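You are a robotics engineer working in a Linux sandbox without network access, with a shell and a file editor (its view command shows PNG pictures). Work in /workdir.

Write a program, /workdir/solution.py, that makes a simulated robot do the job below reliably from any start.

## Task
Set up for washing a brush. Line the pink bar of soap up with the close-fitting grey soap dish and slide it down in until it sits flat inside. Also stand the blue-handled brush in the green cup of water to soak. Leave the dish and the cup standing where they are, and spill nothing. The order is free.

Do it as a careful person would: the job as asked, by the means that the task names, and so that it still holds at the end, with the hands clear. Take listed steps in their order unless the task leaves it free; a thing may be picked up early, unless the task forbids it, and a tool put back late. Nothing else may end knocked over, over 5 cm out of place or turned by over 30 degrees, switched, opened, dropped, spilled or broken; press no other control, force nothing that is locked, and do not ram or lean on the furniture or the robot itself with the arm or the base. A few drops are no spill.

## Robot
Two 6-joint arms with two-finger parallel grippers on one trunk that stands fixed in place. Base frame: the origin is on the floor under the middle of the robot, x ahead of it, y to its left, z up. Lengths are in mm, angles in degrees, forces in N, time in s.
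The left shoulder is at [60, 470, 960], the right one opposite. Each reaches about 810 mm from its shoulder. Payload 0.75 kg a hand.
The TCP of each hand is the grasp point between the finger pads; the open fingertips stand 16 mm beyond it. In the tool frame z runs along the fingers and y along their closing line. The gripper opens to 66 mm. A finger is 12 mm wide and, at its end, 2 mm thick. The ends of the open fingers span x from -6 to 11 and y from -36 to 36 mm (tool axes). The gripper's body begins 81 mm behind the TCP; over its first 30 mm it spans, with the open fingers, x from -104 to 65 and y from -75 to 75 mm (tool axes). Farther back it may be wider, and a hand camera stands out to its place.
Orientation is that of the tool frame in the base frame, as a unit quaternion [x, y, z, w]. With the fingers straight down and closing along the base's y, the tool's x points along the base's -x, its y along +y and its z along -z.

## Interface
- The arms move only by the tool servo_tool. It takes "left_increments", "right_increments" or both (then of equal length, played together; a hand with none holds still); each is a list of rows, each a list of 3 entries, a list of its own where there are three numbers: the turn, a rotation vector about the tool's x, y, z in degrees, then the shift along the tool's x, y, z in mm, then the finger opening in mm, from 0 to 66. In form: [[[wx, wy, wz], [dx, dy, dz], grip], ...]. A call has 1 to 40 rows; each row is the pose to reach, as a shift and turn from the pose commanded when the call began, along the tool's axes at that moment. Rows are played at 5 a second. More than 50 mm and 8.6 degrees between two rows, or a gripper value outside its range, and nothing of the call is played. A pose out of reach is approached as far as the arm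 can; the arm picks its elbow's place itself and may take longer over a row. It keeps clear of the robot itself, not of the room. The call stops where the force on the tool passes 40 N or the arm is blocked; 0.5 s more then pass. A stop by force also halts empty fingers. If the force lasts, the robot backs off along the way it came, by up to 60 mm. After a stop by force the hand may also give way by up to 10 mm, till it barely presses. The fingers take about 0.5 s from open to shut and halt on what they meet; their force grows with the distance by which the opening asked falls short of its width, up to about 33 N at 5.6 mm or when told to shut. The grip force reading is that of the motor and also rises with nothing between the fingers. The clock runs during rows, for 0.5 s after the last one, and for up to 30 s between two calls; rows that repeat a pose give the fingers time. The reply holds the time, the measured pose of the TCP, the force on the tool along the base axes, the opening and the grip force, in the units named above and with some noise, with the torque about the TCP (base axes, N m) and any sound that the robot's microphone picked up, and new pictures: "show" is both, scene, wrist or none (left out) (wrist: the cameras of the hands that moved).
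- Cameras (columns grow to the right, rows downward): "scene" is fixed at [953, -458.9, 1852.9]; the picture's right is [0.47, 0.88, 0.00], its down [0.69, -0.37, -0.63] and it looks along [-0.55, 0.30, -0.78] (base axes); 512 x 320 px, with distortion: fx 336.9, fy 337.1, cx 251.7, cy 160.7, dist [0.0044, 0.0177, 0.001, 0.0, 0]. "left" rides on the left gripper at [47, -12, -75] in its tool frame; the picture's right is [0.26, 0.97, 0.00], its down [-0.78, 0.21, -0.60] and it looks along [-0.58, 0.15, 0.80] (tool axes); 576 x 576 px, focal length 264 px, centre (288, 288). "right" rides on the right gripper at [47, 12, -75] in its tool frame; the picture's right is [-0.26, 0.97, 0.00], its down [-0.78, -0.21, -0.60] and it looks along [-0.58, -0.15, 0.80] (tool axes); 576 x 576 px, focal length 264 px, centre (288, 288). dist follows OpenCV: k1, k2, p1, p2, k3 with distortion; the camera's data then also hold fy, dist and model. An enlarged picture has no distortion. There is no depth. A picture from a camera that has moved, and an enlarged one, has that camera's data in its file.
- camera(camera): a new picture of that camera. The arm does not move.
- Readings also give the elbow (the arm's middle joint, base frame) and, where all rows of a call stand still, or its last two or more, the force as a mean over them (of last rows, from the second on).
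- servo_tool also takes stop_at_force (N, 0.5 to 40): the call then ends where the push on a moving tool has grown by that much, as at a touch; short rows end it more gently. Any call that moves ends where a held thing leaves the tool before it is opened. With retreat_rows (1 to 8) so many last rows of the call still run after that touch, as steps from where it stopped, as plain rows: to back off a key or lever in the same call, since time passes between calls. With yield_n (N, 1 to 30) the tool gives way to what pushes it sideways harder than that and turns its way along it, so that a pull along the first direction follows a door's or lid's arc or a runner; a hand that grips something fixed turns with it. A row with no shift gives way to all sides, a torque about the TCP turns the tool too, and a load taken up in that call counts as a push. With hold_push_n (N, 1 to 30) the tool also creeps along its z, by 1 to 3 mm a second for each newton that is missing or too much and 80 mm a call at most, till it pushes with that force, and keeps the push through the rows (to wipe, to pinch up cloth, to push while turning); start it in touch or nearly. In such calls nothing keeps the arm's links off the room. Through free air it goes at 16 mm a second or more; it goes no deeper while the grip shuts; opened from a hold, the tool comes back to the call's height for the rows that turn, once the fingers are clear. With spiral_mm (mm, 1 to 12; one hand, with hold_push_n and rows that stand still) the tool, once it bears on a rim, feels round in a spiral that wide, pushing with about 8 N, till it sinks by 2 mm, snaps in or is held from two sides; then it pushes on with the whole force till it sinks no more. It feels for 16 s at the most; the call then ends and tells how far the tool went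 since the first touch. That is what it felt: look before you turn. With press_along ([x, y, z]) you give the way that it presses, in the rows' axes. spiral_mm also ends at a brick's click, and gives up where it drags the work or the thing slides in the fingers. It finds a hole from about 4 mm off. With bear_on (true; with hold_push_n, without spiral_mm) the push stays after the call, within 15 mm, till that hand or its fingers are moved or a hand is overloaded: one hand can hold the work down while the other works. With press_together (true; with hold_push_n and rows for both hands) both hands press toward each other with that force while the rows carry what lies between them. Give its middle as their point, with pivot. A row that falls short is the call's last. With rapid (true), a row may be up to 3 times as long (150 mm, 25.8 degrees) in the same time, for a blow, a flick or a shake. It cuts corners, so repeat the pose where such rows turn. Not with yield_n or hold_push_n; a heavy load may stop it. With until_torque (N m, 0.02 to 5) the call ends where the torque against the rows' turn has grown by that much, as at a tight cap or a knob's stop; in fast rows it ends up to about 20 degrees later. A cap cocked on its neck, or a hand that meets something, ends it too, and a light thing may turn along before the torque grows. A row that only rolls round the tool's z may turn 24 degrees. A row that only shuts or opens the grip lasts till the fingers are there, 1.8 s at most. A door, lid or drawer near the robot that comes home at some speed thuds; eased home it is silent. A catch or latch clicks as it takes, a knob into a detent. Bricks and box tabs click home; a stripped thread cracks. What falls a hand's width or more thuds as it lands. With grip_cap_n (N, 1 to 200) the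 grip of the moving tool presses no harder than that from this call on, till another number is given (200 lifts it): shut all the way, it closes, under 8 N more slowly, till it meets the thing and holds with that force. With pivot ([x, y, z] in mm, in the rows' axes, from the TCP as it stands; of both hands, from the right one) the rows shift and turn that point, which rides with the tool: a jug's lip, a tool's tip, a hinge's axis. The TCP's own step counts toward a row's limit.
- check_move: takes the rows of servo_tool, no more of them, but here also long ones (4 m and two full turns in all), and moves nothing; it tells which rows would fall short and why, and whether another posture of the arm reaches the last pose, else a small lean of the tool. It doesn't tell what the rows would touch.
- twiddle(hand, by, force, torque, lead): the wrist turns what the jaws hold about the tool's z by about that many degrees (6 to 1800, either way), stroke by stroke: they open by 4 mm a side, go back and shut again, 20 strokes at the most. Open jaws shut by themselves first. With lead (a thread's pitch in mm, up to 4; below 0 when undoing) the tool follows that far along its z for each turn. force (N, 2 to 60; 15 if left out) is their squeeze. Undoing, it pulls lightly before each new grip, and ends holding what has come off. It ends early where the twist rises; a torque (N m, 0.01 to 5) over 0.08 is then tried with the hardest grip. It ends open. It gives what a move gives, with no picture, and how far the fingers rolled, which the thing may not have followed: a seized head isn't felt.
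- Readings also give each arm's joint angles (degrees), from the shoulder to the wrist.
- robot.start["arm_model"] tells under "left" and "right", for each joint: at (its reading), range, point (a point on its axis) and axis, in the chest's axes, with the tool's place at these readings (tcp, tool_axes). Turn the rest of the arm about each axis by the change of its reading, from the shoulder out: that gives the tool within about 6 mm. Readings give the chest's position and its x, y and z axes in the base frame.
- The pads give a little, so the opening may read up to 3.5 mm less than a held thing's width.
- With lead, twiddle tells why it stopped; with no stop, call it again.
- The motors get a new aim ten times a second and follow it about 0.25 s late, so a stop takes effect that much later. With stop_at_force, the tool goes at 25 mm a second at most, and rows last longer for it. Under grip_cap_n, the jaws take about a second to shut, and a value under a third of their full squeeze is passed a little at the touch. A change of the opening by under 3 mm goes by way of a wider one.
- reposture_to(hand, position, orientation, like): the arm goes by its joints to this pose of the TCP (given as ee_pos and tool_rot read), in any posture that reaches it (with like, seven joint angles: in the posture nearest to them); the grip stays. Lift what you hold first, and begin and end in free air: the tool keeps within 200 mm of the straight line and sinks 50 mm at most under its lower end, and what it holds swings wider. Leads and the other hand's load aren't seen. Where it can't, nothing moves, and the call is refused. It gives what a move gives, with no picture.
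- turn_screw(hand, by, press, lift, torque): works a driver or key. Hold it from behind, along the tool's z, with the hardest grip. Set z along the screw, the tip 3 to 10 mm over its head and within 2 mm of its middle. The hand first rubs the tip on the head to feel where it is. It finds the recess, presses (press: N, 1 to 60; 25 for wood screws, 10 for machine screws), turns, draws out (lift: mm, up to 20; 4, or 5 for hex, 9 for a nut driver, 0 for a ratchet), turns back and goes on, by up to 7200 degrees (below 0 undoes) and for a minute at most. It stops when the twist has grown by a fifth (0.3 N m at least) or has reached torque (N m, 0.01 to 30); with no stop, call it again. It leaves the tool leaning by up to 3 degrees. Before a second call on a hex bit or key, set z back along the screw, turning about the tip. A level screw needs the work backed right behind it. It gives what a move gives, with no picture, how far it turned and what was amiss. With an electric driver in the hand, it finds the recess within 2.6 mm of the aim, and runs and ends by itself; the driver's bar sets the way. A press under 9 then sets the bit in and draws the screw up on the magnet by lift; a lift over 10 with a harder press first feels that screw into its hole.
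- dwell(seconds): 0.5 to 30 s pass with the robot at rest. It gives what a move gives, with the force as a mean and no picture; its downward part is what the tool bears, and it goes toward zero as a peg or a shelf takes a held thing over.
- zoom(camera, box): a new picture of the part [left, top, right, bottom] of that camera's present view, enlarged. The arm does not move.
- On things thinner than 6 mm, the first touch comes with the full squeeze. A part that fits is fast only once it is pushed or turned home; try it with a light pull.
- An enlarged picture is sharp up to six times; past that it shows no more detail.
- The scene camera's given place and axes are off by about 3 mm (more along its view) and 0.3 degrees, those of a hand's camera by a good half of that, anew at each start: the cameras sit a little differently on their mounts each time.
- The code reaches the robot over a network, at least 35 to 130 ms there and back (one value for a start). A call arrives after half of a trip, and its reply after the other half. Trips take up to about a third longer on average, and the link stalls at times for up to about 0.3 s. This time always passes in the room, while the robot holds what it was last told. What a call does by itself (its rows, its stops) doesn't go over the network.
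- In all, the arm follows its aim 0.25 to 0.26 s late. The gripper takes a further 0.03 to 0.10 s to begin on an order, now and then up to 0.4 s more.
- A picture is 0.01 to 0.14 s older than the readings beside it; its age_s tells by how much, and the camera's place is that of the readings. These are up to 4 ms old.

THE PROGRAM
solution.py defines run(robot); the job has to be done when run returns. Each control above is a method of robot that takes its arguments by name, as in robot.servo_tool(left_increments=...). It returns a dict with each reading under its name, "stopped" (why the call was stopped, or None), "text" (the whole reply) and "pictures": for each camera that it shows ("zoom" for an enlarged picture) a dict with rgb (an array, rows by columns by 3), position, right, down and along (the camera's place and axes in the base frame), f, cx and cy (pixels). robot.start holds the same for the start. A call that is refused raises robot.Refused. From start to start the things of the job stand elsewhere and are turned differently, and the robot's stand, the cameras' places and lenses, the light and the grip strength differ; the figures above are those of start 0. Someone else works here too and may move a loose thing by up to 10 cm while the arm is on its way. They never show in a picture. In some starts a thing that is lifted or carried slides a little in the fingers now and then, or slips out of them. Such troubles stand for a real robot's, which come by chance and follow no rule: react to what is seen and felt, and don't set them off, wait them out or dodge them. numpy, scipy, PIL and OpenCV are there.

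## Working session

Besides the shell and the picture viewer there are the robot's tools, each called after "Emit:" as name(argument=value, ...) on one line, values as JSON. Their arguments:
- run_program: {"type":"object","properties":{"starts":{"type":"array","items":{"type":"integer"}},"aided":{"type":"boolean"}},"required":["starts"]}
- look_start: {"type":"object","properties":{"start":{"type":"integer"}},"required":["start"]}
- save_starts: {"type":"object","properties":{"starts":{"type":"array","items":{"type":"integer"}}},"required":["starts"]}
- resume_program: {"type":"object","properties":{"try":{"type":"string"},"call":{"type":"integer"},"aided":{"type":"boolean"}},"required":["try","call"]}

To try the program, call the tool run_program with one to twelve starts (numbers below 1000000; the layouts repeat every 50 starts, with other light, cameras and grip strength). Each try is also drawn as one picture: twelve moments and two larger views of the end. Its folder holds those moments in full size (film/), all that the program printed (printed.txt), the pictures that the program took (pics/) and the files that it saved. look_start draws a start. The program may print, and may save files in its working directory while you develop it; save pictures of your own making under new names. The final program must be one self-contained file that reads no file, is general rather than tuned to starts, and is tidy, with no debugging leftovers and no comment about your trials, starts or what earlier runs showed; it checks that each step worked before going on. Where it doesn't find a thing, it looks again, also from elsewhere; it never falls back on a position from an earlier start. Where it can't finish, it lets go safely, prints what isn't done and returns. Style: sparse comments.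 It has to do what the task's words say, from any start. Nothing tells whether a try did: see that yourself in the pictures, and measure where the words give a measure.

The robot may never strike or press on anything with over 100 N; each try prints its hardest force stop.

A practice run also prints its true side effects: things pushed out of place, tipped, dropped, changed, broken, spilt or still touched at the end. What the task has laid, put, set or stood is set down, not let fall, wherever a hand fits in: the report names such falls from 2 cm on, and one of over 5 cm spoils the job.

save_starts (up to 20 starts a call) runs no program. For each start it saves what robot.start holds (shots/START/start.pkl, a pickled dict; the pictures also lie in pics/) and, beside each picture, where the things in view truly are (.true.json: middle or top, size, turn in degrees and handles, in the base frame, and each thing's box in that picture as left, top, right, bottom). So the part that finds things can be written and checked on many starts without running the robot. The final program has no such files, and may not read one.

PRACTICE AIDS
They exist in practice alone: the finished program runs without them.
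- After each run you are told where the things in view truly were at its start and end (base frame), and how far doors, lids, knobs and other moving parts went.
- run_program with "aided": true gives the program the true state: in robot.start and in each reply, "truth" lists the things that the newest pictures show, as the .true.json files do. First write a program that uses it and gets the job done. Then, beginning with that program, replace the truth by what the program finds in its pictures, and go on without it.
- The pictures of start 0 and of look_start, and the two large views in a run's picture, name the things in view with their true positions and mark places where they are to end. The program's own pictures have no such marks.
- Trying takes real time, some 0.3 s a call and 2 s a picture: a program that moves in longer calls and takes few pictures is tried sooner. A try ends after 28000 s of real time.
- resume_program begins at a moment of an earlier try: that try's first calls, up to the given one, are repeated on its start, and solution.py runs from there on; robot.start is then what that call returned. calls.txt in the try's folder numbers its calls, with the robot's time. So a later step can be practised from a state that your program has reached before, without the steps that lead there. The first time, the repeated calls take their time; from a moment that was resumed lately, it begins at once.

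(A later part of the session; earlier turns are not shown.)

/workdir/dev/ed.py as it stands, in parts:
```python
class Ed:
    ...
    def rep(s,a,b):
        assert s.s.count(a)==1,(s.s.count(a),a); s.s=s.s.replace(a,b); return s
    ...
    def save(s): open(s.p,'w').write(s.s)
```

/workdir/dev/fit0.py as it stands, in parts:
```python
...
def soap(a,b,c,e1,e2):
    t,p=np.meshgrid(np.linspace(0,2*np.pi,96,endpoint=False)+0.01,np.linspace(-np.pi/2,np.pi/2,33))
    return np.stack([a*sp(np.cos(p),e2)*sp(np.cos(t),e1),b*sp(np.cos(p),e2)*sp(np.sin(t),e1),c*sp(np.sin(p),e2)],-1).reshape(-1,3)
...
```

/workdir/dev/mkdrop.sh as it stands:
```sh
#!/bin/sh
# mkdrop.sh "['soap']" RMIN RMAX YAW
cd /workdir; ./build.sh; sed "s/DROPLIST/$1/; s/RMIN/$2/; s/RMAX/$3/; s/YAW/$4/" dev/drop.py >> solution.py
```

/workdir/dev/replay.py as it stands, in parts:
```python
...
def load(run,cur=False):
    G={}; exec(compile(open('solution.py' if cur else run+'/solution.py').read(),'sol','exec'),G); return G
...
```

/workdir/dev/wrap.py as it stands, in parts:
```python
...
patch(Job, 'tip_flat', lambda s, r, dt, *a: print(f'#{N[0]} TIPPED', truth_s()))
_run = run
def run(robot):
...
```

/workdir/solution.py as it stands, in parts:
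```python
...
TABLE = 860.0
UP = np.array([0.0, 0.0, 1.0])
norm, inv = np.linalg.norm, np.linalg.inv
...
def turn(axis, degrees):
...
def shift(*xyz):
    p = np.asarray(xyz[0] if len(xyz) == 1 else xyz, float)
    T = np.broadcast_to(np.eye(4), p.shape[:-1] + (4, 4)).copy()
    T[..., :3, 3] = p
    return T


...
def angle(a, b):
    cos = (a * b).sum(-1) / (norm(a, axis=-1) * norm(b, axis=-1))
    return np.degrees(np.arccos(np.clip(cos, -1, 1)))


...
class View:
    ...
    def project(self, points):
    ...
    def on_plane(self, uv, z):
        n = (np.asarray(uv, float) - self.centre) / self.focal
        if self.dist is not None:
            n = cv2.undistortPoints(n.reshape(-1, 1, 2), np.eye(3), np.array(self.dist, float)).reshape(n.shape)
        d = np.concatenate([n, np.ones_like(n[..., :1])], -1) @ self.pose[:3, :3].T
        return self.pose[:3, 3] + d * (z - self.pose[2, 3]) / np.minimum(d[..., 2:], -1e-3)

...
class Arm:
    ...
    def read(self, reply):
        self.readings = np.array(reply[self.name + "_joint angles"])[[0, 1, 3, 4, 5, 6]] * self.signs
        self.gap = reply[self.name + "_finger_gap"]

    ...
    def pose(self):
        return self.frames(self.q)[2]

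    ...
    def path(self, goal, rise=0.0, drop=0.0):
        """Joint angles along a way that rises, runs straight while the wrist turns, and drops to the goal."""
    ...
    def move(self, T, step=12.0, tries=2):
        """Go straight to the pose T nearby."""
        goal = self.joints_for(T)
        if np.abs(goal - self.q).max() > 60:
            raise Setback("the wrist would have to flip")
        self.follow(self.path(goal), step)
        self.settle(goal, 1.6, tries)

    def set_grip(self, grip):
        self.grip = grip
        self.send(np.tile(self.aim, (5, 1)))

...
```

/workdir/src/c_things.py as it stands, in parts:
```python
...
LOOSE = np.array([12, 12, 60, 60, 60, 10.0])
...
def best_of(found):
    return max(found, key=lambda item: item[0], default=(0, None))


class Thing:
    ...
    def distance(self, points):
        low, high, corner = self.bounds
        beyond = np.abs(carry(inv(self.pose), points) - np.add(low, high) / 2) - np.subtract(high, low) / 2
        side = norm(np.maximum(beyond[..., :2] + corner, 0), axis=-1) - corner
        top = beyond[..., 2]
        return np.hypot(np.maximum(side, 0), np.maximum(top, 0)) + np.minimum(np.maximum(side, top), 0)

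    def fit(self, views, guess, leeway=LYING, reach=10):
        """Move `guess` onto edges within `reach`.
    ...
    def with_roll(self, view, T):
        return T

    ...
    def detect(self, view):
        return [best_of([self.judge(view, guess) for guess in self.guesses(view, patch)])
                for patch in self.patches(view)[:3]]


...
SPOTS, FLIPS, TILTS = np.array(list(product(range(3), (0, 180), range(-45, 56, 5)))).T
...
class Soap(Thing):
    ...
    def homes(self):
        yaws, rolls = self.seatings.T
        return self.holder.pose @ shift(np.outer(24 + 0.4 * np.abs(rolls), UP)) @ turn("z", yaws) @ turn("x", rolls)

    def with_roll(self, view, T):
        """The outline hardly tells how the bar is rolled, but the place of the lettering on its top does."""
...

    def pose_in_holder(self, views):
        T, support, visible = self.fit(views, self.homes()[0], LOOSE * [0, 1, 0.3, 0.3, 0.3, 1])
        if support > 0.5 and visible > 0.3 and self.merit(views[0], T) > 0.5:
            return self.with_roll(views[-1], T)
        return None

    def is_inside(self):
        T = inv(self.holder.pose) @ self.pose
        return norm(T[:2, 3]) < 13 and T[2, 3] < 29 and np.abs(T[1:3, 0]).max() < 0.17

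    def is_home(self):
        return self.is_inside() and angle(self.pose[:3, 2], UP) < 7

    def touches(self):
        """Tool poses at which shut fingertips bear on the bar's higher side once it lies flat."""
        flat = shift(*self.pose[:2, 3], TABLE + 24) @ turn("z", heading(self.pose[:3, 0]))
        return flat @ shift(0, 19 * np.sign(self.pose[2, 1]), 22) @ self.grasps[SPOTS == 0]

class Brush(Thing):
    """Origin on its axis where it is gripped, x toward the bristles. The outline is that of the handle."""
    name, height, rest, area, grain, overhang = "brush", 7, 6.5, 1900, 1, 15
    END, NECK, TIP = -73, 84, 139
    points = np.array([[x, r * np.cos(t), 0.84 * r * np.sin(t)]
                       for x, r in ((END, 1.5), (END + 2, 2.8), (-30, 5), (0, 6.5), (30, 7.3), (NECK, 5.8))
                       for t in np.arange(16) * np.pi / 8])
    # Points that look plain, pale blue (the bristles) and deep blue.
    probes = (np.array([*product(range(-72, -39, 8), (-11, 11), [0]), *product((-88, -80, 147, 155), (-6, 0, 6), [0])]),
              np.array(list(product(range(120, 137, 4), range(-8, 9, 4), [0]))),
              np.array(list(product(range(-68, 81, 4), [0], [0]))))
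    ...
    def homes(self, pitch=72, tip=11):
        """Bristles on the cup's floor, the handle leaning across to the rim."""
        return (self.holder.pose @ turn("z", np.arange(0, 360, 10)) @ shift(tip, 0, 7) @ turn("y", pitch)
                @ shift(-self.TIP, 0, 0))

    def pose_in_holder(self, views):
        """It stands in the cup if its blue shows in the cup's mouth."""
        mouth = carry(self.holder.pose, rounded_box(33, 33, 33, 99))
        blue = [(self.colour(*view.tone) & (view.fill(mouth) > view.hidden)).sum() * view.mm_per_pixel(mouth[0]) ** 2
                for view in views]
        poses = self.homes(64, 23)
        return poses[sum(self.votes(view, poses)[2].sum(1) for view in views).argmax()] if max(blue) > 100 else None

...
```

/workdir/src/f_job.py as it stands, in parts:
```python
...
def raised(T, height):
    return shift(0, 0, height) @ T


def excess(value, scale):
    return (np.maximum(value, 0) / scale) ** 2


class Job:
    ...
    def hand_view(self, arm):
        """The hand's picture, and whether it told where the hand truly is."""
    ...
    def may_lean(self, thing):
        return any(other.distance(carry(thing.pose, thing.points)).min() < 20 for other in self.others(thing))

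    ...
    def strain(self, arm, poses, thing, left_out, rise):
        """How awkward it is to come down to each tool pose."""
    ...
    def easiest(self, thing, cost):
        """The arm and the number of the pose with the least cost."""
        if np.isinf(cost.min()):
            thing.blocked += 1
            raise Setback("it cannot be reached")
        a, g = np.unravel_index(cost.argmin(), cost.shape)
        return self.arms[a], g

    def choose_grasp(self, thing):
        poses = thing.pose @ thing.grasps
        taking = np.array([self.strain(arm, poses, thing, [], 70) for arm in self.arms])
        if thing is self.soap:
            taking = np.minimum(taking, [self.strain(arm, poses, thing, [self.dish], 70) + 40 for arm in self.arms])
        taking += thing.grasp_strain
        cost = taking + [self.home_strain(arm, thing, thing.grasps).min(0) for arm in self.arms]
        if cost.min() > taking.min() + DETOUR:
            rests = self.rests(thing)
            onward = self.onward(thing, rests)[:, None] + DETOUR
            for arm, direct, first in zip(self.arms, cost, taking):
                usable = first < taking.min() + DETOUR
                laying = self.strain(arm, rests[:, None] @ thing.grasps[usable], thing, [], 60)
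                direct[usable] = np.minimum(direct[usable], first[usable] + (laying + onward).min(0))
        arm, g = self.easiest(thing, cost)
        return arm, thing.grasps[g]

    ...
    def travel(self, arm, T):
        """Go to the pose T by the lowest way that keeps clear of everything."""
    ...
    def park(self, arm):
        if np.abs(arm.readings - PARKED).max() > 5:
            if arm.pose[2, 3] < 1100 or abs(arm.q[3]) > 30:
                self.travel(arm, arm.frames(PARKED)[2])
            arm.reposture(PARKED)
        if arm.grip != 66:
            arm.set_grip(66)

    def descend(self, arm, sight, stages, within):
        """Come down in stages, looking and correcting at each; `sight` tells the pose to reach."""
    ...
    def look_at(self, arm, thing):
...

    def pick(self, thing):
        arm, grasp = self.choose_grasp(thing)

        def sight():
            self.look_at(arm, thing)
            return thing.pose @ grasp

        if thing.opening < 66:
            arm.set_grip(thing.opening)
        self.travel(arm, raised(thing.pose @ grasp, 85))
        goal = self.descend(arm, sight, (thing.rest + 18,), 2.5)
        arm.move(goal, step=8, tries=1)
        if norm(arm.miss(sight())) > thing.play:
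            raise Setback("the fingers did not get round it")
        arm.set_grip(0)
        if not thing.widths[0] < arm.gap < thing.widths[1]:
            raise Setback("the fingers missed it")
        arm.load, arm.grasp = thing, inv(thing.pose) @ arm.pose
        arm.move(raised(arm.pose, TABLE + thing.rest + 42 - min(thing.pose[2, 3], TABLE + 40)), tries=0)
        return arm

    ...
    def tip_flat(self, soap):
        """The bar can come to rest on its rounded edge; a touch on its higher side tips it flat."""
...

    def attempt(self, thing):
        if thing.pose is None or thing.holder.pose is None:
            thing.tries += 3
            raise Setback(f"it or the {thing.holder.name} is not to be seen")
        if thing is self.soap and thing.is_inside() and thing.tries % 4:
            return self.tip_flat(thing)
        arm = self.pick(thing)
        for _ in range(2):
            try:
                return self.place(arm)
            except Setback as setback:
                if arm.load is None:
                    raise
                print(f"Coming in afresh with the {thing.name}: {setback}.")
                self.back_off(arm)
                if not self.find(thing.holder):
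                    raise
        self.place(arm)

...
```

Emit:
run_program(starts=[0,2,7,13,19,24,28,34], aided=true)

```text
start 0: the program ran to its end; ended at 95 s after 85 calls; force stops 0; side effects: none; picture: runs/024_start0/film.png
truly, at the start (base frame, mm): brush soap middle [555.0, -266.0, 875.0], turned -43.0 degrees; soap dish top [416.0, -173.0, 870.0], turned 48.0 degrees; blue flat brush middle [566.0, 24.0, 866.0], turned -124.0 degrees; mixing cup middle [578.0, 333.0, 910.0], turned -23.0 degrees; blue flat brush bristles middle [507.0, -63.0, 864.0], turned to 0.4 degrees (shut 0.0, open 55.0); soap dish middle [416.0, -173.0, 872.0], turned 48.0 degrees
truly, at the end (base frame, mm): brush soap middle [416.0, -172.0, 884.0], turned 48.0 degrees; soap dish top [416.0, -173.0, 870.0], turned 48.0 degrees; blue flat brush middle [566.0, 24.0, 866.0], turned -124.0 degrees; mixing cup middle [578.0, 333.0, 910.0], turned -23.0 degrees; soap dish middle [416.0, -173.0, 872.0], turned 48.0 degrees
truly, parts that move: blue flat brush bristles turns from 0 (shut) to 55 (open) degrees: 0.4 at the start, 0.4 to 0.4 on the way, 0.4 at the end; wide flat brush bristles turns from 0 (shut) to 55 (open) degrees: 0.6 at the start, 0.6 to 0.6 on the way, 0.6 at the end; mist bottle button slides from 0 (shut) to 6 (open) mm: -0 at the start, -0 to -0 on the way, -0 at the end
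DROP soap [-83.2 -16.9  55.0] yaw 17.0 pitch -0.0 
Setback with the soap: dropped on purpose.
Done: the soap lies in the dish and the brush stands in the cup.
cpu 13 calls 85

start 2: the program ran to its end; ended at 192 s after 159 calls; force stops 0; side effects: none; picture: runs/024_start2/film.png
truly, at the start (base frame, mm): brush soap middle [457.0, -263.0, 875.0], turned 29.0 degrees; soap dish top [529.0, -86.0, 870.0], turned -139.0 degrees; blue flat brush middle [487.0, 33.0, 866.0], turned -168.0 degrees; mixing cup middle [520.0, 174.0, 910.0], turned -138.0 degrees; blue flat brush bristles middle [384.0, 11.0, 864.0], turned to 0.4 degrees (shut 0.0, open 55.0); soap dish middle [529.0, -86.0, 872.0], turned -139.0 degrees
truly, at the end (base frame, mm): brush soap middle [530.0, -84.0, 884.0], turned 41.0 degrees; soap dish top [528.0, -85.0, 870.0], turned -140.0 degrees; blue flat brush middle [487.0, 33.0, 866.0], turned -168.0 degrees; mixing cup middle [520.0, 174.0, 910.0], turned -138.0 degrees
truly, parts that move: blue flat brush bristles turns from 0 (shut) to 55 (open) degrees: 0.4 at the start, 0.4 to 0.4 on the way, 0.4 at the end; wide flat brush bristles turns from 0 (shut) to 55 (open) degrees: 0.6 at the start, 0.6 to 0.6 on the way, 0.6 at the end; mist bottle button slides from 0 (shut) to 6 (open) mm: -0 at the start, -0 to -0 on the way, -0 at the end
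Setback with the soap: it slipped out.
Setback with the soap: the soap is not where it was.
DROP soap [ -6.1 -65.8  55.0] yaw 10.6 pitch -0.0 
Setback with the soap: dropped on purpose.
Coming in afresh with the soap: the dish is not where it was.
Done: the soap lies in the dish and the brush stands in the cup.
cpu 24 calls 159

start 7: the program ran to its end; ended at 123 s after 112 calls; force stops 0; side effects: none; picture: runs/024_start7/film.png
truly, at the start (base frame, mm): brush soap middle [510.0, -222.0, 875.0], turned 87.0 degrees; soap dish top [461.0, -47.0, 870.0], turned 148.0 degrees; blue flat brush middle [388.0, 292.0, 866.0], turned -76.0 degrees; mixing cup middle [531.0, 249.0, 910.0], turned 53.0 degrees; blue flat brush bristles middle [413.0, 190.0, 864.0], turned to 0.4 degrees (shut 0.0, open 55.0); soap dish middle [461.0, -47.0, 872.0], turned 148.0 degrees; wide flat brush middle [620.0, -448.0, 866.0], turned 83.0 degrees
truly, at the end (base frame, mm): brush soap middle [462.0, -44.0, 884.0], turned -31.0 degrees; soap dish top [462.0, -45.0, 870.0], turned 149.0 degrees; blue flat brush middle [388.0, 292.0, 866.0], turned -76.0 degrees; mixing cup middle [531.0, 249.0, 910.0], turned 53.0 degrees; blue flat brush bristles middle [413.0, 190.0, 864.0], turned to 0.4 degrees (shut 0.0, open 55.0); wide flat brush middle [620.0, -448.0, 866.0], turned 83.0 degrees
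truly, parts that move: blue flat brush bristles turns from 0 (shut) to 55 (open) degrees: 0.4 at the start, 0.4 to 0.4 on the way, 0.4 at the end; wide flat brush bristles turns from 0 (shut) to 55 (open) degrees: 0.6 at the start, 0.6 to 0.6 on the way, 0.6 at the end; mist bottle button slides from 0 (shut) to 6 (open) mm: -0 at the start, -0 to -0 on the way, -0 at the end
DROP soap [-38.3  72.7  55.0] yaw 7.5 pitch -0.0 r
Setback with the soap: dropped on purpose.
Setback with the soap: the fingers did not get round it.
Done: the soap lies in the dish and the brush stands in the cup.
cpu 16 calls 112

start 13: the program ran to its end; ended at 97 s after 89 calls; force stops 0; side effects: none; picture: runs/024_start13/film.png
truly, at the start (base frame, mm): brush soap middle [502.0, -192.0, 875.0], turned -74.0 degrees; soap dish top [538.0, -3.0, 870.0], turned 81.0 degrees; blue flat brush middle [343.0, 200.0, 866.0], turned -101.0 degrees; mixing cup middle [439.0, 368.0, 910.0], turned -159.0 degrees; blue flat brush bristles middle [323.0, 97.0, 864.0], turned to 0.4 degrees (shut 0.0, open 55.0); soap dish middle [538.0, -3.0, 872.0], turned 81.0 degrees; wide flat brush middle [620.0, -498.0, 866.0], turned 83.0 degrees
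truly, at the end (base frame, mm): brush soap middle [539.0, -2.0, 884.0], turned -99.0 degrees; soap dish top [538.0, -3.0, 870.0], turned 81.0 degrees; blue flat brush middle [343.0, 200.0, 866.0], turned -101.0 degrees; mixing cup middle [439.0, 368.0, 910.0], turned -159.0 degrees; wide flat brush middle [620.0, -498.0, 866.0], turned 83.0 degrees
truly, parts that move: blue flat brush bristles turns from 0 (shut) to 55 (open) degrees: 0.4 at the start, 0.4 to 0.4 on the way, 0.4 at the end; wide flat brush bristles turns from 0 (shut) to 55 (open) degrees: 0.6 at the start, 0.6 to 0.6 on the way, 0.6 at the end; mist bottle button slides from 0 (shut) to 6 (open) mm: -0 at the start, -0 to -0 on the way, -0 at the end
DROP soap [-56.9 -60.3  55.0] yaw -1.7 pitch -0.0 
Setback with the soap: dropped on purpose.
Done: the soap lies in the dish and the brush stands in the cup.
cpu 14 calls 89

start 19: the program ran to its end; ended at 438 s after 370 calls; force stops 0; side effects: none; picture: runs/024_start19/film.png
truly, at the start (base frame, mm): brush soap middle [472.0, -228.0, 875.0], turned -104.0 degrees; soap dish top [484.0, -30.0, 870.0], turned -148.0 degrees; blue flat brush middle [336.0, 231.0, 866.0], turned -86.0 degrees; mixing cup middle [483.0, 249.0, 910.0], turned -90.0 degrees; blue flat brush bristles middle [343.0, 127.0, 864.0], turned to 0.4 degrees (shut 0.0, open 55.0); soap dish middle [484.0, -30.0, 872.0], turned -148.0 degrees
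truly, at the end (base frame, mm): brush soap middle [461.0, -112.0, 883.0], turned -1.0 degrees; soap dish top [484.0, -30.0, 870.0], turned -148.0 degrees; blue flat brush middle [336.0, 231.0, 866.0], turned -86.0 degrees; mixing cup middle [483.0, 249.0, 910.0], turned -90.0 degrees; wide flat brush middle [620.0, -498.0, 866.0], turned 83.0 degrees; wide flat brush bristles middle [633.0, -384.0, 866.0], turned to 0.6 degrees (shut 0.0, open 55.0)
truly, parts that move: blue flat brush bristles turns from 0 (shut) to 55 (open) degrees: 0.4 at the start, 0.4 to 0.4 on the way, 0.4 at the end; wide flat brush bristles turns from 0 (shut) to 55 (open) degrees: 0.6 at the start, 0.6 to 0.6 on the way, 0.6 at the end
e soap: the wrist would have to flip.
Setback with the soap: the wrist would have to flip.
Setback with the soap: the wrist would have to flip.
Setback with the soap: the wrist would have to flip.
Setback with the soap: the wrist would have to flip.
Setback with the soap: the wrist would have to flip.
Setback with the soap: the wrist would have to flip.
Setback with the soap: the wrist would have to flip.
Setback with the soap: the wrist would have to flip.
Not done: the soap is not in the dish.
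cpu 73 calls 370

start 24: the program ran to its end; ended at 321 s after 328 calls; force stops 0; side effects: none; picture: runs/024_start24/film.png
truly, at the start (base frame, mm): brush soap middle [451.0, -408.0, 875.0], turned 172.0 degrees; soap dish top [526.0, -49.0, 870.0], turned 52.0 degrees; blue flat brush middle [402.0, 159.0, 866.0], turned -84.0 degrees; mixing cup middle [559.0, 288.0, 910.0], turned -124.0 degrees; blue flat brush bristles middle [412.0, 55.0, 864.0], turned to 0.4 degrees (shut 0.0, open 55.0); soap dish middle [526.0, -49.0, 872.0], turned 52.0 degrees
truly, at the end (base frame, mm): brush soap middle [464.0, -111.0, 889.0], turned -114.0 degrees; soap dish top [526.0, -49.0, 870.0], turned 52.0 degrees; blue flat brush middle [402.0, 159.0, 866.0], turned -84.0 degrees; mixing cup middle [559.0, 288.0, 910.0], turned -124.0 degrees
truly, parts that move: blue flat brush bristles turns from 0 (shut) to 55 (open) degrees: 0.4 at the start, 0.4 to 0.4 on the way, 0.4 at the end; wide flat brush bristles turns from 0 (shut) to 55 (open) degrees: 0.6 at the start, 0.6 to 0.6 on the way, 0.6 at the end
e soap: the wrist would have to flip.
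Setback with the soap: the wrist would have to flip.
Setback with the soap: the wrist would have to flip.
Setback with the soap: the wrist would have to flip.
Setback with the soap: the wrist would have to flip.
Setback with the soap: the wrist would have to flip.
Setback with the soap: the wrist would have to flip.
Setback with the soap: the wrist would have to flip.
Setback with the soap: the wrist would have to flip.
Not done: the soap is not in the dish.
cpu 64 calls 328

start 28: the program ran to its end; ended at 283 s after 276 calls; force stops 0; side effects: none; picture: runs/024_start28/film.png
truly, at the start (base frame, mm): brush soap middle [416.0, -265.0, 875.0], turned 120.0 degrees; soap dish top [529.0, -205.0, 870.0], turned -93.0 degrees; blue flat brush middle [436.0, -6.0, 866.0], turned 85.0 degrees; mixing cup middle [508.0, 190.0, 910.0], turned 65.0 degrees; soap dish middle [529.0, -205.0, 872.0], turned -93.0 degrees; blue flat brush bristles middle [445.0, 99.0, 864.0], turned to 0.4 degrees (shut 0.0, open 55.0)
truly, at the end (base frame, mm): brush soap middle [462.0, -247.0, 888.0], turned -84.0 degrees; soap dish top [524.0, -212.0, 870.0], turned -95.0 degrees; blue flat brush middle [436.0, -6.0, 866.0], turned 85.0 degrees; mixing cup middle [508.0, 190.0, 910.0], turned 65.0 degrees; soap dish middle [524.0, -212.0, 872.0], turned -95.0 degrees
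truly, parts that move: blue flat brush bristles turns from 0 (shut) to 55 (open) degrees: 0.4 at the start, 0.4 to 0.4 on the way, 0.4 at the end; wide flat brush bristles turns from 0 (shut) to 55 (open) degrees: 0.6 at the start, 0.6 to 0.6 on the way, 0.6 at the end
tback with the soap: dropped on purpose.
Setback with the soap: the soap is not where it was.
Setback with the soap: the wrist would have to flip.
Setback with the soap: the soap is not where it was.
Setback with the soap: the wrist would have to flip.
Setback with the soap: the fingers missed it.
Setback with the soap: the soap is not where it was.
Setback with the soap: it or the dish is not to be seen.
Setback with the soap: the soap is not where it was.
Not done: the soap is not in the dish.
cpu 51 calls 276

start 34: the program ran to its end; ended at 296 s after 321 calls; force stops 0; side effects: none; picture: runs/024_start34/film.png
truly, at the start (base frame, mm): brush soap middle [417.0, -278.0, 875.0], turned -117.0 degrees; soap dish top [424.0, -102.0, 870.0], turned -128.0 degrees; blue flat brush middle [410.0, 211.0, 866.0], turned -84.0 degrees; mixing cup middle [561.0, 152.0, 910.0], turned -103.0 degrees; blue flat brush bristles middle [422.0, 107.0, 864.0], turned to 0.4 degrees (shut 0.0, open 55.0); soap dish middle [424.0, -102.0, 872.0], turned -128.0 degrees
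truly, at the end (base frame, mm): brush soap middle [396.0, -180.0, 891.0], turned 47.0 degrees; soap dish top [424.0, -102.0, 870.0], turned -128.0 degrees; blue flat brush middle [410.0, 211.0, 866.0], turned -84.0 degrees; mixing cup middle [561.0, 152.0, 910.0], turned -103.0 degrees
truly, parts that move: blue flat brush bristles turns from 0 (shut) to 55 (open) degrees: 0.4 at the start, 0.4 to 0.4 on the way, 0.4 at the end; wide flat brush bristles turns from 0 (shut) to 55 (open) degrees: 0.6 at the start, 0.6 to 0.6 on the way, 0.6 at the end
e soap: the wrist would have to flip.
Setback with the soap: the wrist would have to flip.
Setback with the soap: the wrist would have to flip.
Setback with the soap: the wrist would have to flip.
Setback with the soap: the wrist would have to flip.
Setback with the soap: the wrist would have to flip.
Setback with the soap: the wrist would have to flip.
Setback with the soap: the wrist would have to flip.
Setback with the soap: the wrist would have to flip.
Not done: the soap is not in the dish.
cpu 57 calls 321
```

```bash
cd /workdir && for s in 19 24 34 28; do echo == $s; n=$(grep -n "DROP" runs/024_start$s/dev.txt | cut -d: -f1); tail -n +$n runs/024_start$s/dev.txt | grep -v "TRUTH\|detect cup\|fit cup\|detect dish\|fit dish" | sed 's/ lag .* q / q /; s/located //; s/  */ /g' | cut -c1-170 | head -24; done; python - <<'E'
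import pickle
for s in (19,24,34,28):
    log=pickle.load(open(f'runs/024_start{s}/log.pkl','rb'))
    last=None
    for i,(n,k,r) in enumerate(log):
        if isinstance(r,dict):
            t=[x for x in r.get('truth',[]) if x['name']=='brush soap']
            if t and n=='zoom':
                c=(t[0]['centre'],t[0]['yaw'],t[0]['tilt'],t[0]['foot_top_z'])
                if c!=last and i>20: print(s,i,c)
                last=c
E
```

```text
== 19
DROP soap [-69.3 -36.9 55.0] yaw 170.9 pitch -0.0
 #42 grip right 66 gap 66.0 force 0.0
 #44 t54.4 follow right miss [ 0.1 -0.3 -0.0 -0.3 0.1 2.9] q [ -0.0 -19.8 90.1 0.1 109.4 -0.0] F 8 gap 66.0
Setback with the soap: dropped on purpose.
 #50 detect soap [(0.57, [454.0, -103.0], -1)]
 #51 detect soap [(0.49, [442.0, -124.0], -2)]
 #56 detect soap [(0.5, [443.0, -124.0], 0)]
 #56 detect soap [(0.51, [442.0, -123.0], -2)]
 #56 detect soap [(0.5, [443.0, -124.0], 0)]
 #56 detect soap [(0.51, [442.0, -123.0], -1)]
 #57 detect soap [(0.49, [442.0, -124.0], -1)]
 #58 detect soap [(0.48, [443.0, -124.0], 179)]
 #59 detect soap [(0.48, [443.0, -124.0], 179)]
 #60 detect soap [(0.48, [442.0, -124.0], -1)]
 #61 t62.1 follow left miss [-0.3 0.1 -0.1 0.2 0.1 1.8] q [-20.0 10.4 68.0 -5.9 115.6 -21.8] F 23 gap 66.0
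 #62 hand left False off [0.0 0.0 0.0 0.0 0.0 0.0] [0.0 0.0 0.0] at [ 390.2 330.1 1111.8] 2.5s
 #62 detect soap [(0.34, [641.0, 326.0], 55)]
 #63 t66.2 follow left miss [ 0.2 -0.1 0.1 -0.4 -0.7 -1.0] q [-44.6 27.0 42.3 -13.6 99.9 -50.6] F 15 gap 66.0
 #64 hand left True off [ 0.3 -0.4 -0.0 -1.3 0.6 -1.7] [-4.4 6.3 -0.2] at [ 379.3 89.5 1119.2] 1.9s
 #64 detect soap [(0.64, [454.0, -104.0], 0)]
 #66 t71.8 follow right miss [ 0.0 -0.2 -0.1 0.6 0.6 1.4] q [ 19.5 11.8 65.9 5.5 116.1 21.4] F 13 gap 66.0
 #67 hand right True off [-0.4 -0.5 0.2 1.9 0.4 3.0] [-6.3 0.8 -0.6] at [ 389.9 -330.1 1114.1] 2.0s
 #67 detect soap [(0.89, [454.0, -101.0], -10)]
 #70 detect brush [(0.93, [329.0, 260.0], -85)]
== 24
DROP soap [-77.0 11.0 55.0] yaw -166.4 pitch -0.
 #30 grip right 66 gap 66.1 force 0.1
 #31 t35.0 follow right miss [ 0.1 -0.7 0.3 -1.3 -0.3 1.6] q [ -0.1 -20.4 90.8 0.1 108.8 -0.4] F 9 gap 66.1
Setback with the soap: dropped on purpose.
 #42 detect soap [(0.72, [447.0, -118.0], 144)]
 #42 detect soap [(0.73, [448.0, -117.0], 138)]
 #42 detect soap [(0.55, [453.0, -115.0], 94)]
 #42 detect soap [(0.66, [438.0, -132.0], 62)]
 #43 detect soap [(0.5, [447.0, -119.0], 149)]
 #44 detect soap [(0.49, [447.0, -118.0], 148)]
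 #45 detect soap [(0.52, [446.0, -119.0], 150)]
 #46 detect soap [(0.5, [447.0, -118.0], 145)]
 #47 t41.9 follow left miss [-0.0 -0.2 -0.2 -0.6 -1.3 0.9] q [-20.4 10.2 68.4 -5.6 115.2 -22.0] F 20 gap 66.1
 #48 hand left True off [ 0.9 0.3 0.1 -5.4 0.7 0.1] [6.7 6.2 0.3] at [ 390.6 325.4 1112.2] 2.8s
 #48 detect soap [(0.35, [737.0, 313.0], 20)]
 #49 t46.1 follow left miss [-0.1 0.3 0.2 1.2 -0.3 -1.2] q [-45.2 27.3 42.1 -14.4 99.8 -51.5] F 26 gap 66.1
 #50 hand left True off [ 1.1 0.2 -0.1 -4.9 1.3 0.2] [10.4 4.2 0.9] at [ 394.0 83.7 1116.5] 1.9s
 #50 detect soap [(0.91, [474.0, -119.0], 39)]
 #53 detect brush [(0.89, [403.0, 177.0], -82)]
#53 GRASP soap right tilt 25 x 0 at [ 474.1 -119.5 875.0] yaw 39.4 pitch -0.0 roll 0.0 0.1s
 #54 t54.0 follow right miss [ 0.1 0.0 -0.3 0.5 -1.0 1.7] q [40.7 21.0 82.4 -0.8 51.5 2.0] F 17 gap 66.1
 #55 hand right True off [-0.3 0.0 0.0 1.4 -0.4 1.6] [ 0.4 -3.5 -0.2] at [ 470.8 -123.3 967.1] 2.8s
 #56 fit soap v2 sup 0.47 vis 1.91 [ 468.9 -113.3 881.3] yaw 57.1 pitch -10.7 roll -2.0 d [ -0.3 -10.9 17.5 -0.1 8.1 6.3]
 #56 fit soap v2 sup 0.98 vis 1.90 [ 465.2 -114.0 888.4] yaw 65.6 pitch -26.3 roll -4.9 d [ 0.7 -27.0 24.5 -3.4 9.9 13.4]
== 34
DROP soap [-71.5 -23.6 55.0] yaw -175.3 pitch -0.
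 #32 grip right 66 gap 66.0 force 0.1
 #34 t40.1 follow right miss [ 0.0 -0.2 -0.4 -1.8 0.8 0.7] q [ 0.2 -20.2 90.9 0.0 109.1 0.5] F 7 gap 66.0
Setback with the soap: dropped on purpose.
 #40 detect soap [(0.53, [383.0, -186.0], 158)]
 #41 detect soap [(0.54, [384.0, -186.0], 157)]
 #47 detect soap [(0.64, [398.0, -185.0], 30)]
 #47 detect soap [(0.89, [388.0, -204.0], 59)]
 #48 detect soap [(0.53, [383.0, -186.0], 156)]
 #49 detect soap [(0.52, [397.0, -186.0], 31)]
 #50 t46.2 follow left miss [-0.1 -0.5 0.2 -1.2 0.8 1.1] q [-20.1 9.7 69.0 -5.6 114.8 -22.0] F 21 gap 66.0
 #51 hand left True off [ 0.6 0.0 0.0 -1.8 0.7 -2.1] [1.4 3.7 0.2] at [ 387.6 333.8 1112.2] 2.4s
 #51 detect soap [(0.33, [730.0, 378.0], 54)]
 #52 t50.5 follow left miss [-0.2 0.1 0.0 0.2 -3.3 -1.4] q [-45.0 27.5 41.7 -14.1 99.3 -51.0] F 31 gap 66.0
 #53 hand left True off [ 0.6 -0.0 -0.0 -1.6 0.8 -2.1] [2.0 2.5 0.4] at [ 388.5 78.8 1115.4] 2.3s
 #53 detect soap [(0.77, [398.0, -193.0], -162)]
 #56 detect brush [(1.0, [406.0, 233.0], -84)]
#56 GRASP soap right tilt 25 x 0 at [ 398.3 -193.1 875.0] yaw -162.3 pitch -0.0 roll 0.0 0.1s
 #57 t57.7 follow right miss [-0.1 -0.1 -0.2 -0.3 1.0 1.8] q [ 45.4 3.4 107.7 -15.7 47.6 36.2] F 11 gap 66.0
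 #58 hand right True off [-0.1 0.1 -0.3 1.4 1.1 0.2] [ 2.8 -2.7 0.9] at [ 394.0 -192.6 968.9] 2.3s
 #59 fit soap v2 sup 0.56 vis 1.93 [ 397.6 -179.9 884.6] yaw -142.4 pitch 13.2 roll -10.8 d [-13.3 11.1 21.1 -3.4 -12.7 9.6]
 #59 stamp -16.4 (true tilt 33 [396.0, -180.0, 891.0])
Setback with the soap: the wrist would have to flip.
 #60 t62.7 follow right miss [ 0.3 -0.1 0.2 -1.8 0.9 -0.4] q [ -0.0 -20.2 91.1 0.3 109.0 -0.2] F 14 gap 66.0
== 28
DROP soap [-46.5 49.0 55.0] yaw -177.6 pitch -0.
 #31 grip right 66 gap 66.0 force 0.2
 #32 t38.9 follow right miss [-0.0 -0.2 0.2 -0.6 -0.3 1.7] q [ -0.0 -19.9 90.5 -0.1 109.2 -0.2] F 8 gap 66.0
Setback with the soap: dropped on purpose.
 #38 detect soap [(0.49, [451.0, -270.0], 98)]
 #39 detect soap [(0.48, [451.0, -270.0], 98)]
 #46 detect soap [(0.5, [451.0, -270.0], 99)]
 #47 detect soap [(0.48, [451.0, -270.0], 98)]
 #48 t45.0 follow left miss [-0.1 0.2 0.2 1.4 -0.1 -3.1] q [-20.0 10.6 68.7 -5.8 114.9 -22.0] F 22 gap 66.0
 #49 hand left True off [-1.0 0.3 -0.2 1.9 2.7 5.6] [ 7.3 -6.2 1.0] at [ 391.5 326.8 1108.7] 2.4s
 #49 detect soap [(0.34, [731.0, 322.0], 55)]
 #50 t49.1 follow left miss [-0.3 0.1 -0.1 2.0 -0.8 -1.8] q [-44.4 27.1 42.2 -14.1 102.2 -50.3] F 31 gap 66.0
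 #51 hand left True off [-0.9 0.4 -0.2 2.1 2.5 5.8] [ 7.8 -6.3 1.0] at [ 391.8 81.7 1114.6] 2.2s
 #51 detect soap [(0.8, [469.0, -261.0], 103), (0.34, [736.0, 319.0], 49)]
 #54 detect brush [(1.0, [434.0, -35.0], 85)]
#54 GRASP soap right tilt -5 x 0 at [ 469.1 -261.1 875.0] yaw 102.8 pitch -0.0 roll 0.0 0.1s
 #55 t56.8 follow right miss [-0.1 -0.2 0.2 0.7 0.4 -0.2] q [ 30.9 23.7 75.6 -5.0 82.2 -71.3] F 20 gap 66.0
 #56 hand right True off [-0.6 -0.0 -0.1 2.1 -0.5 -0.3] [ -0.4 -10.2 0.0] at [ 468.6 -255.7 963.8] 2.0s
 #57 fit soap v2 sup 0.49 vis 2.00 [ 467.0 -251.7 873.3] yaw 97.3 pitch -6.7 roll 7.3 d [ 7.0 -7.0 -5.0 9.6 0.0 -1.7]
 #57 fit soap v2 sup 0.49 vis 2.00 [ 466.9 -251.9 874.3] yaw 97.2 pitch -7.1 roll -0.5 d [-0.8 -7.1 -5.6 9.5 0.1 -0.7]
Setback with the soap: the soap is not where it was.
 #58 t62.4 follow right miss [ 0.2 0.1 0.1 -1.9 1.2 2.1] q [ 0.1 -19.9 90.4 0.2 109.6 0.1] F 9 gap 66.0
 #63 detect soap [(0.47, [451.0, -267.0], 98)]
 #70 detect soap [(0.49, [451.0, -270.0], 97)]
19 40 ([398.0, -207.0, 918.0], -98.0, 0, [902.0, 933.0])
19 47 ([461.0, -112.0, 883.0], -1.0, 42, [852.0, 913.0])
24 28 ([451.0, -408.0, 918.0], 172.0, 0, [903.0, 933.0])
24 34 ([464.0, -111.0, 889.0], -114.0, 28, [852.0, 925.0])
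34 29 ([415.0, -279.0, 915.0], -117.0, 1, [900.0, 930.0])
34 37 ([396.0, -180.0, 891.0], 47.0, 33, [851.0, 931.0])
28 28 ([416.0, -265.0, 917.0], 120.0, 1, [901.0, 932.0])
28 35 ([463.0, -245.0, 884.0], -82.0, 49, [853.0, 916.0])
28 178 ([462.0, -247.0, 888.0], -84.0, 96, [858.0, 918.0])
```

```bash
cd /workdir && python - <<'E'
import sys; sys.path.insert(0,'dev')
from ed import Ed
e=Ed('c_things.py')
e.rep("""    def pose_in_holder(self, views):
        T, support, visible = self.fit(views, self.homes()[0], LOOSE * [0, 1, 0.3, 0.3, 0.3, 1])
        if support > 0.5 and visible > 0.3 and self.merit(views[0], T) > 0.5:
            return self.with_roll(views[-1], T)
        return None
""","""    def pose_in_holder(self, views):
        \"\"\"Its pose in the dish, or roughly that on the rim if it is near the dish but doesn't look flat.\"\"\"
        scene = views[0]
        T, support, visible = self.fit(views, self.homes()[0], LOOSE * [0, 1, 0.3, 0.3, 0.3, 1])
        if support > 0.5 and visible > 0.3 and self.merit(scene, T) > 0.5:
            return self.with_roll(views[-1], T)
        merit, T = best_of(self.detect(scene))
        if merit > 0.25 and self.merit(scene, T) > 0.6:
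            middle = scene.on_plane(scene.project(T[:3, 3]), TABLE + 28)
            if self.holder.distance(middle[None])[0] < (45 if merit < 0.8 else 15):
                return shift(middle - T[:3, 3]) @ T
        return None

    def is_beside(self):
        return 3 < self.holder.distance(np.array([[*self.pose[:2, 3], TABLE + 12]]))[0] < 45
""")
e.rep("""

class Brush(Thing):""","""
    def strokes(self):
        \"\"\"Tool poses with the fingertips just over the dish, and the shift that sweeps them through the bar.\"\"\"
        way = (self.pose - self.holder.pose)[:3, 3] * [1, 1, 0]
        way /= norm(way)
        start = shift(*self.pose[:2, 3] - 62 * way[:2], TABLE + 40) @ turn("z", np.arange(0, 180, 30))
        return (start[:, None] @ self.grasps[(SPOTS == 0) & (np.abs(TILTS) < 30)]).reshape(-1, 4, 4), shift(75 * way)


class Brush(Thing):""")
e.save()
e=Ed('f_job.py')
e.rep("""    def pick(self, thing):
        arm, grasp = self.choose_grasp(thing)

        def sight():
            self.look_at(arm, thing)
            return thing.pose @ grasp

        if thing.opening < 66:
            arm.set_grip(thing.opening)
        self.travel(arm, raised(thing.pose @ grasp, 85))
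        goal""","""    def approach(self, thing):
        arm, grasp = self.choose_grasp(thing)
        self.park(self.arms[arm is self.arms[0]])
        if arm.grip != thing.opening:
            arm.set_grip(thing.opening)
        self.travel(arm, raised(thing.pose @ grasp, 85))
        return arm, grasp

    def pick(self, thing):
        def sight():
            self.look_at(arm, thing)
            return thing.pose @ grasp

        arm, grasp = self.approach(thing)
        if self.may_lean(thing):
            self.look_at(arm, thing)
            arm, grasp = self.approach(thing)
        goal""")
e.rep("""    def attempt(self, thing):""","""    def rake(self, soap):
        \"\"\"Push the bar away from the dish's rim, where the fingers can't get round it.\"\"\"
        starts, stroke = soap.strokes()
        cost = [self.strain(arm, np.array([starts, stroke @ starts]), soap, [self.dish], 60).max(0) for arm in self.arms]
        arm, g = self.easiest(soap, cost + excess(angle(starts[:, :3, 2], -UP), 15))

        def sight():
            self.hand_view(arm)
            return starts[g]

        self.travel(arm, raised(starts[g], 70))
        self.descend(arm, sight, (40,), 4)
        arm.set_grip(0)
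        arm.move(starts[g], step=8)
        arm.move(stroke @ starts[g], step=5, tries=0)

    def attempt(self, thing):""")
e.rep("""        if thing is self.soap and thing.is_inside() and thing.tries % 4:
            return self.tip_flat(thing)
""","""        if thing is self.soap:
            other_way = thing.tries % 3 == 0
            if thing.is_inside() and not other_way:
                return self.tip_flat(thing)
            if thing.is_beside() and (thing.pose[2, 3] > TABLE + 20) != other_way:
                return self.rake(thing)
""")
e.save()
E
cat >> dev/wrap_add.txt <<'E'
E
rm dev/wrap_add.txt
sed -i "s/^_run = run$/patch(Job, 'rake', lambda s, r, dt, *a: print(f'#{N[0]} RAKED', truth_s()))\n_run = run/" dev/wrap.py
sed -i 's/^    return f"(true tilt.*/    return f"(true tilt {t[0]['"'"'tilt'"'"']} {t[0]['"'"'centre'"'"']})" if t else '"''"'/' dev/wrap.py; grep -n "true tilt" dev/wrap.py
dev/mkdrop.sh "['soap']" 62 85 10; python -c "import ast;ast.parse(open('solution.py').read())"
```

```text
60:    return f"(true tilt {t[0]['tilt']} {t[0]['centre']})" if t else ''
```

Emit:
run_program(starts=[19,24,28,34,7,2], aided=true)

```text
start 19: the program ran to its end; ended at 330 s after 216 calls; force stops 0; side effects: none; picture: runs/025_start19/film.png
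truly, at the start (base frame, mm): brush soap middle [472.0, -228.0, 875.0], turned -104.0 degrees; soap dish top [484.0, -30.0, 870.0], turned -148.0 degrees; blue flat brush middle [336.0, 231.0, 866.0], turned -86.0 degrees; mixing cup middle [483.0, 249.0, 910.0], turned -90.0 degrees; blue flat brush bristles middle [343.0, 127.0, 864.0], turned to 0.4 degrees (shut 0.0, open 55.0); soap dish middle [484.0, -30.0, 872.0], turned -148.0 degrees
truly, at the end (base frame, mm): brush soap middle [486.0, -9.0, 884.0], turned -155.0 degrees; soap dish top [487.0, -9.0, 870.0], turned -155.0 degrees; blue flat brush middle [336.0, 231.0, 866.0], turned -86.0 degrees; mixing cup middle [483.0, 249.0, 910.0], turned -90.0 degrees; wide flat brush middle [620.0, -498.0, 866.0], turned 83.0 degrees
truly, parts that move: blue flat brush bristles turns from 0 (shut) to 55 (open) degrees: 0.4 at the start, 0.4 to 0.4 on the way, 0.4 at the end; wide flat brush bristles turns from 0 (shut) to 55 (open) degrees: 0.6 at the start, 0.6 to 0.6 on the way, 0.6 at the end
DROP soap [-69.3 -36.9  55.0] yaw 170.9 pitch -0.0
Setback with the soap: dropped on purpose.
Setback with the soap: it slipped out.
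Setback with the soap: it slipped out.
Done: the soap lies in the dish and the brush stands in the cup.
cpu 31 calls 216

start 24: the program ran to its end; ended at 229 s after 206 calls; force stops 0; side effects: soap on the floor; soap dish broken; picture: runs/025_start24/film.png
truly, at the start (base frame, mm): brush soap middle [451.0, -408.0, 875.0], turned 172.0 degrees; soap dish top [526.0, -49.0, 870.0], turned 52.0 degrees; blue flat brush middle [402.0, 159.0, 866.0], turned -84.0 degrees; mixing cup middle [559.0, 288.0, 910.0], turned -124.0 degrees; blue flat brush bristles middle [412.0, 55.0, 864.0], turned to 0.4 degrees (shut 0.0, open 55.0); soap dish middle [526.0, -49.0, 872.0], turned 52.0 degrees
truly, at the end (base frame, mm): brush soap middle [145.0, -208.0, 15.0], turned 41.0 degrees; blue flat brush middle [402.0, 159.0, 866.0], turned -84.0 degrees; mixing cup middle [559.0, 288.0, 910.0], turned -124.0 degrees
truly, parts that move: blue flat brush bristles turns from 0 (shut) to 55 (open) degrees: 0.4 at the start, 0.4 to 0.4 on the way, 0.4 at the end; wide flat brush bristles turns from 0 (shut) to 55 (open) degrees: 0.6 at the start, 0.6 to 0.6 on the way, 0.6 at the end
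DROP soap [-77.0  11.0  55.0] yaw -166.4 pitch -0.
Setback with the soap: dropped on purpose.
Setback with the soap: it or the dish is not to be seen.
Setback with the soap: it or the dish is not to be seen.
Setback with the soap: it or the dish is not to be seen.
Not done: the soap is not in the dish.
cpu 40 calls 206

start 28: the program ran to its end; ended at 135 s after 112 calls; force stops 0; side effects: none; picture: runs/025_start28/film.png
truly, at the start (base frame, mm): brush soap middle [416.0, -265.0, 875.0], turned 120.0 degrees; soap dish top [529.0, -205.0, 870.0], turned -93.0 degrees; blue flat brush middle [436.0, -6.0, 866.0], turned 85.0 degrees; mixing cup middle [508.0, 190.0, 910.0], turned 65.0 degrees; soap dish middle [529.0, -205.0, 872.0], turned -93.0 degrees; blue flat brush bristles middle [445.0, 99.0, 864.0], turned to 0.4 degrees (shut 0.0, open 55.0)
truly, at the end (base frame, mm): brush soap middle [543.0, -198.0, 884.0], turned 97.0 degrees; soap dish top [545.0, -199.0, 870.0], turned -83.0 degrees; blue flat brush middle [436.0, -6.0, 866.0], turned 85.0 degrees; mixing cup middle [508.0, 190.0, 910.0], turned 65.0 degrees
truly, parts that move: blue flat brush bristles turns from 0 (shut) to 55 (open) degrees: 0.4 at the start, 0.4 to 0.4 on the way, 0.4 at the end; wide flat brush bristles turns from 0 (shut) to 55 (open) degrees: 0.6 at the start, 0.6 to 0.6 on the way, 0.6 at the end
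Setback with the soap: the soap is not where it was.
DROP soap [-46.5  49.0  55.0] yaw -177.6 pitch -0.
Setback with the soap: dropped on purpose.
Done: the soap lies in the dish and the brush stands in the cup.
cpu 17 calls 112

start 34: the program ran to its end; ended at 133 s after 110 calls; force stops 0; side effects: none; picture: runs/025_start34/film.png
truly, at the start (base frame, mm): brush soap middle [417.0, -278.0, 875.0], turned -117.0 degrees; soap dish top [424.0, -102.0, 870.0], turned -128.0 degrees; blue flat brush middle [410.0, 211.0, 866.0], turned -84.0 degrees; mixing cup middle [561.0, 152.0, 910.0], turned -103.0 degrees; blue flat brush bristles middle [422.0, 107.0, 864.0], turned to 0.4 degrees (shut 0.0, open 55.0); soap dish middle [424.0, -102.0, 872.0], turned -128.0 degrees
truly, at the end (base frame, mm): brush soap middle [424.0, -103.0, 884.0], turned -131.0 degrees; soap dish top [424.0, -102.0, 870.0], turned -129.0 degrees; blue flat brush middle [410.0, 211.0, 866.0], turned -84.0 degrees; mixing cup middle [561.0, 152.0, 910.0], turned -103.0 degrees
truly, parts that move: blue flat brush bristles turns from 0 (shut) to 55 (open) degrees: 0.4 at the start, 0.4 to 0.4 on the way, 0.4 at the end; wide flat brush bristles turns from 0 (shut) to 55 (open) degrees: 0.6 at the start, 0.6 to 0.6 on the way, 0.6 at the end
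Setback with the soap: it slipped out.
DROP soap [-71.5 -23.6  55.0] yaw -175.3 pitch -0.
Setback with the soap: dropped on purpose.
Done: the soap lies in the dish and the brush stands in the cup.
cpu 18 calls 110

start 7: the program ran to its end; ended at 157 s after 132 calls; force stops 0; side effects: none; picture: runs/025_start7/film.png
truly, at the start (base frame, mm): brush soap middle [510.0, -222.0, 875.0], turned 87.0 degrees; soap dish top [461.0, -47.0, 870.0], turned 148.0 degrees; blue flat brush middle [388.0, 292.0, 866.0], turned -76.0 degrees; mixing cup middle [531.0, 249.0, 910.0], turned 53.0 degrees; blue flat brush bristles middle [413.0, 190.0, 864.0], turned to 0.4 degrees (shut 0.0, open 55.0); soap dish middle [461.0, -47.0, 872.0], turned 148.0 degrees; wide flat brush middle [620.0, -448.0, 866.0], turned 83.0 degrees
truly, at the end (base frame, mm): brush soap middle [462.0, -43.0, 884.0], turned -29.0 degrees; soap dish top [463.0, -45.0, 870.0], turned 149.0 degrees; blue flat brush middle [388.0, 292.0, 866.0], turned -76.0 degrees; mixing cup middle [531.0, 249.0, 910.0], turned 53.0 degrees; blue flat brush bristles middle [413.0, 190.0, 864.0], turned to 0.4 degrees (shut 0.0, open 55.0); wide flat brush middle [620.0, -448.0, 866.0], turned 83.0 degrees
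truly, parts that move: blue flat brush bristles turns from 0 (shut) to 55 (open) degrees: 0.4 at the start, 0.4 to 0.4 on the way, 0.4 at the end; wide flat brush bristles turns from 0 (shut) to 55 (open) degrees: 0.6 at the start, 0.6 to 0.6 on the way, 0.6 at the end; mist bottle button slides from 0 (shut) to 6 (open) mm: -0 at the start, -0 to -0 on the way, -0 at the end
DROP soap [-38.3  72.7  55.0] yaw 7.5 pitch -0.0 r
Setback with the soap: dropped on purpose.
Setback with the soap: the fingers did not get round it.
Done: the soap lies in the dish and the brush stands in the cup.
cpu 20 calls 132

start 2: the program ran to its end; ended at 304 s after 241 calls; force stops 0; side effects: soap dish was pushed out of place; picture: runs/025_start2/film.png
truly, at the start (base frame, mm): brush soap middle [457.0, -263.0, 875.0], turned 29.0 degrees; soap dish top [529.0, -86.0, 870.0], turned -139.0 degrees; blue flat brush middle [487.0, 33.0, 866.0], turned -168.0 degrees; mixing cup middle [520.0, 174.0, 910.0], turned -138.0 degrees; blue flat brush bristles middle [384.0, 11.0, 864.0], turned to 0.4 degrees (shut 0.0, open 55.0); soap dish middle [529.0, -86.0, 872.0], turned -139.0 degrees
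truly, at the end (base frame, mm): brush soap middle [389.0, -299.0, 884.0], turned 59.0 degrees; soap dish top [388.0, -300.0, 870.0], turned -119.0 degrees; blue flat brush middle [487.0, 33.0, 866.0], turned -168.0 degrees; mixing cup middle [520.0, 174.0, 910.0], turned -138.0 degrees; soap dish middle [388.0, -300.0, 872.0], turned -119.0 degrees
truly, parts that move: blue flat brush bristles turns from 0 (shut) to 55 (open) degrees: 0.4 at the start, 0.4 to 0.4 on the way, 0.4 at the end; wide flat brush bristles turns from 0 (shut) to 55 (open) degrees: 0.6 at the start, 0.6 to 0.6 on the way, 0.6 at the end
Setback with the soap: it slipped out.
DROP soap [ -6.1 -65.8  55.0] yaw 10.6 pitch -0.0 
Setback with the soap: dropped on purpose.
Coming in afresh with the soap: the dish is not where it was.
Coming in afresh with the soap: the dish is not where it was.
Setback with the soap: the dish is not where it was.
Setback with the soap: the fingers missed it.
Done: the soap lies in the dish and the brush stands in the cup.
cpu 36 calls 241
```

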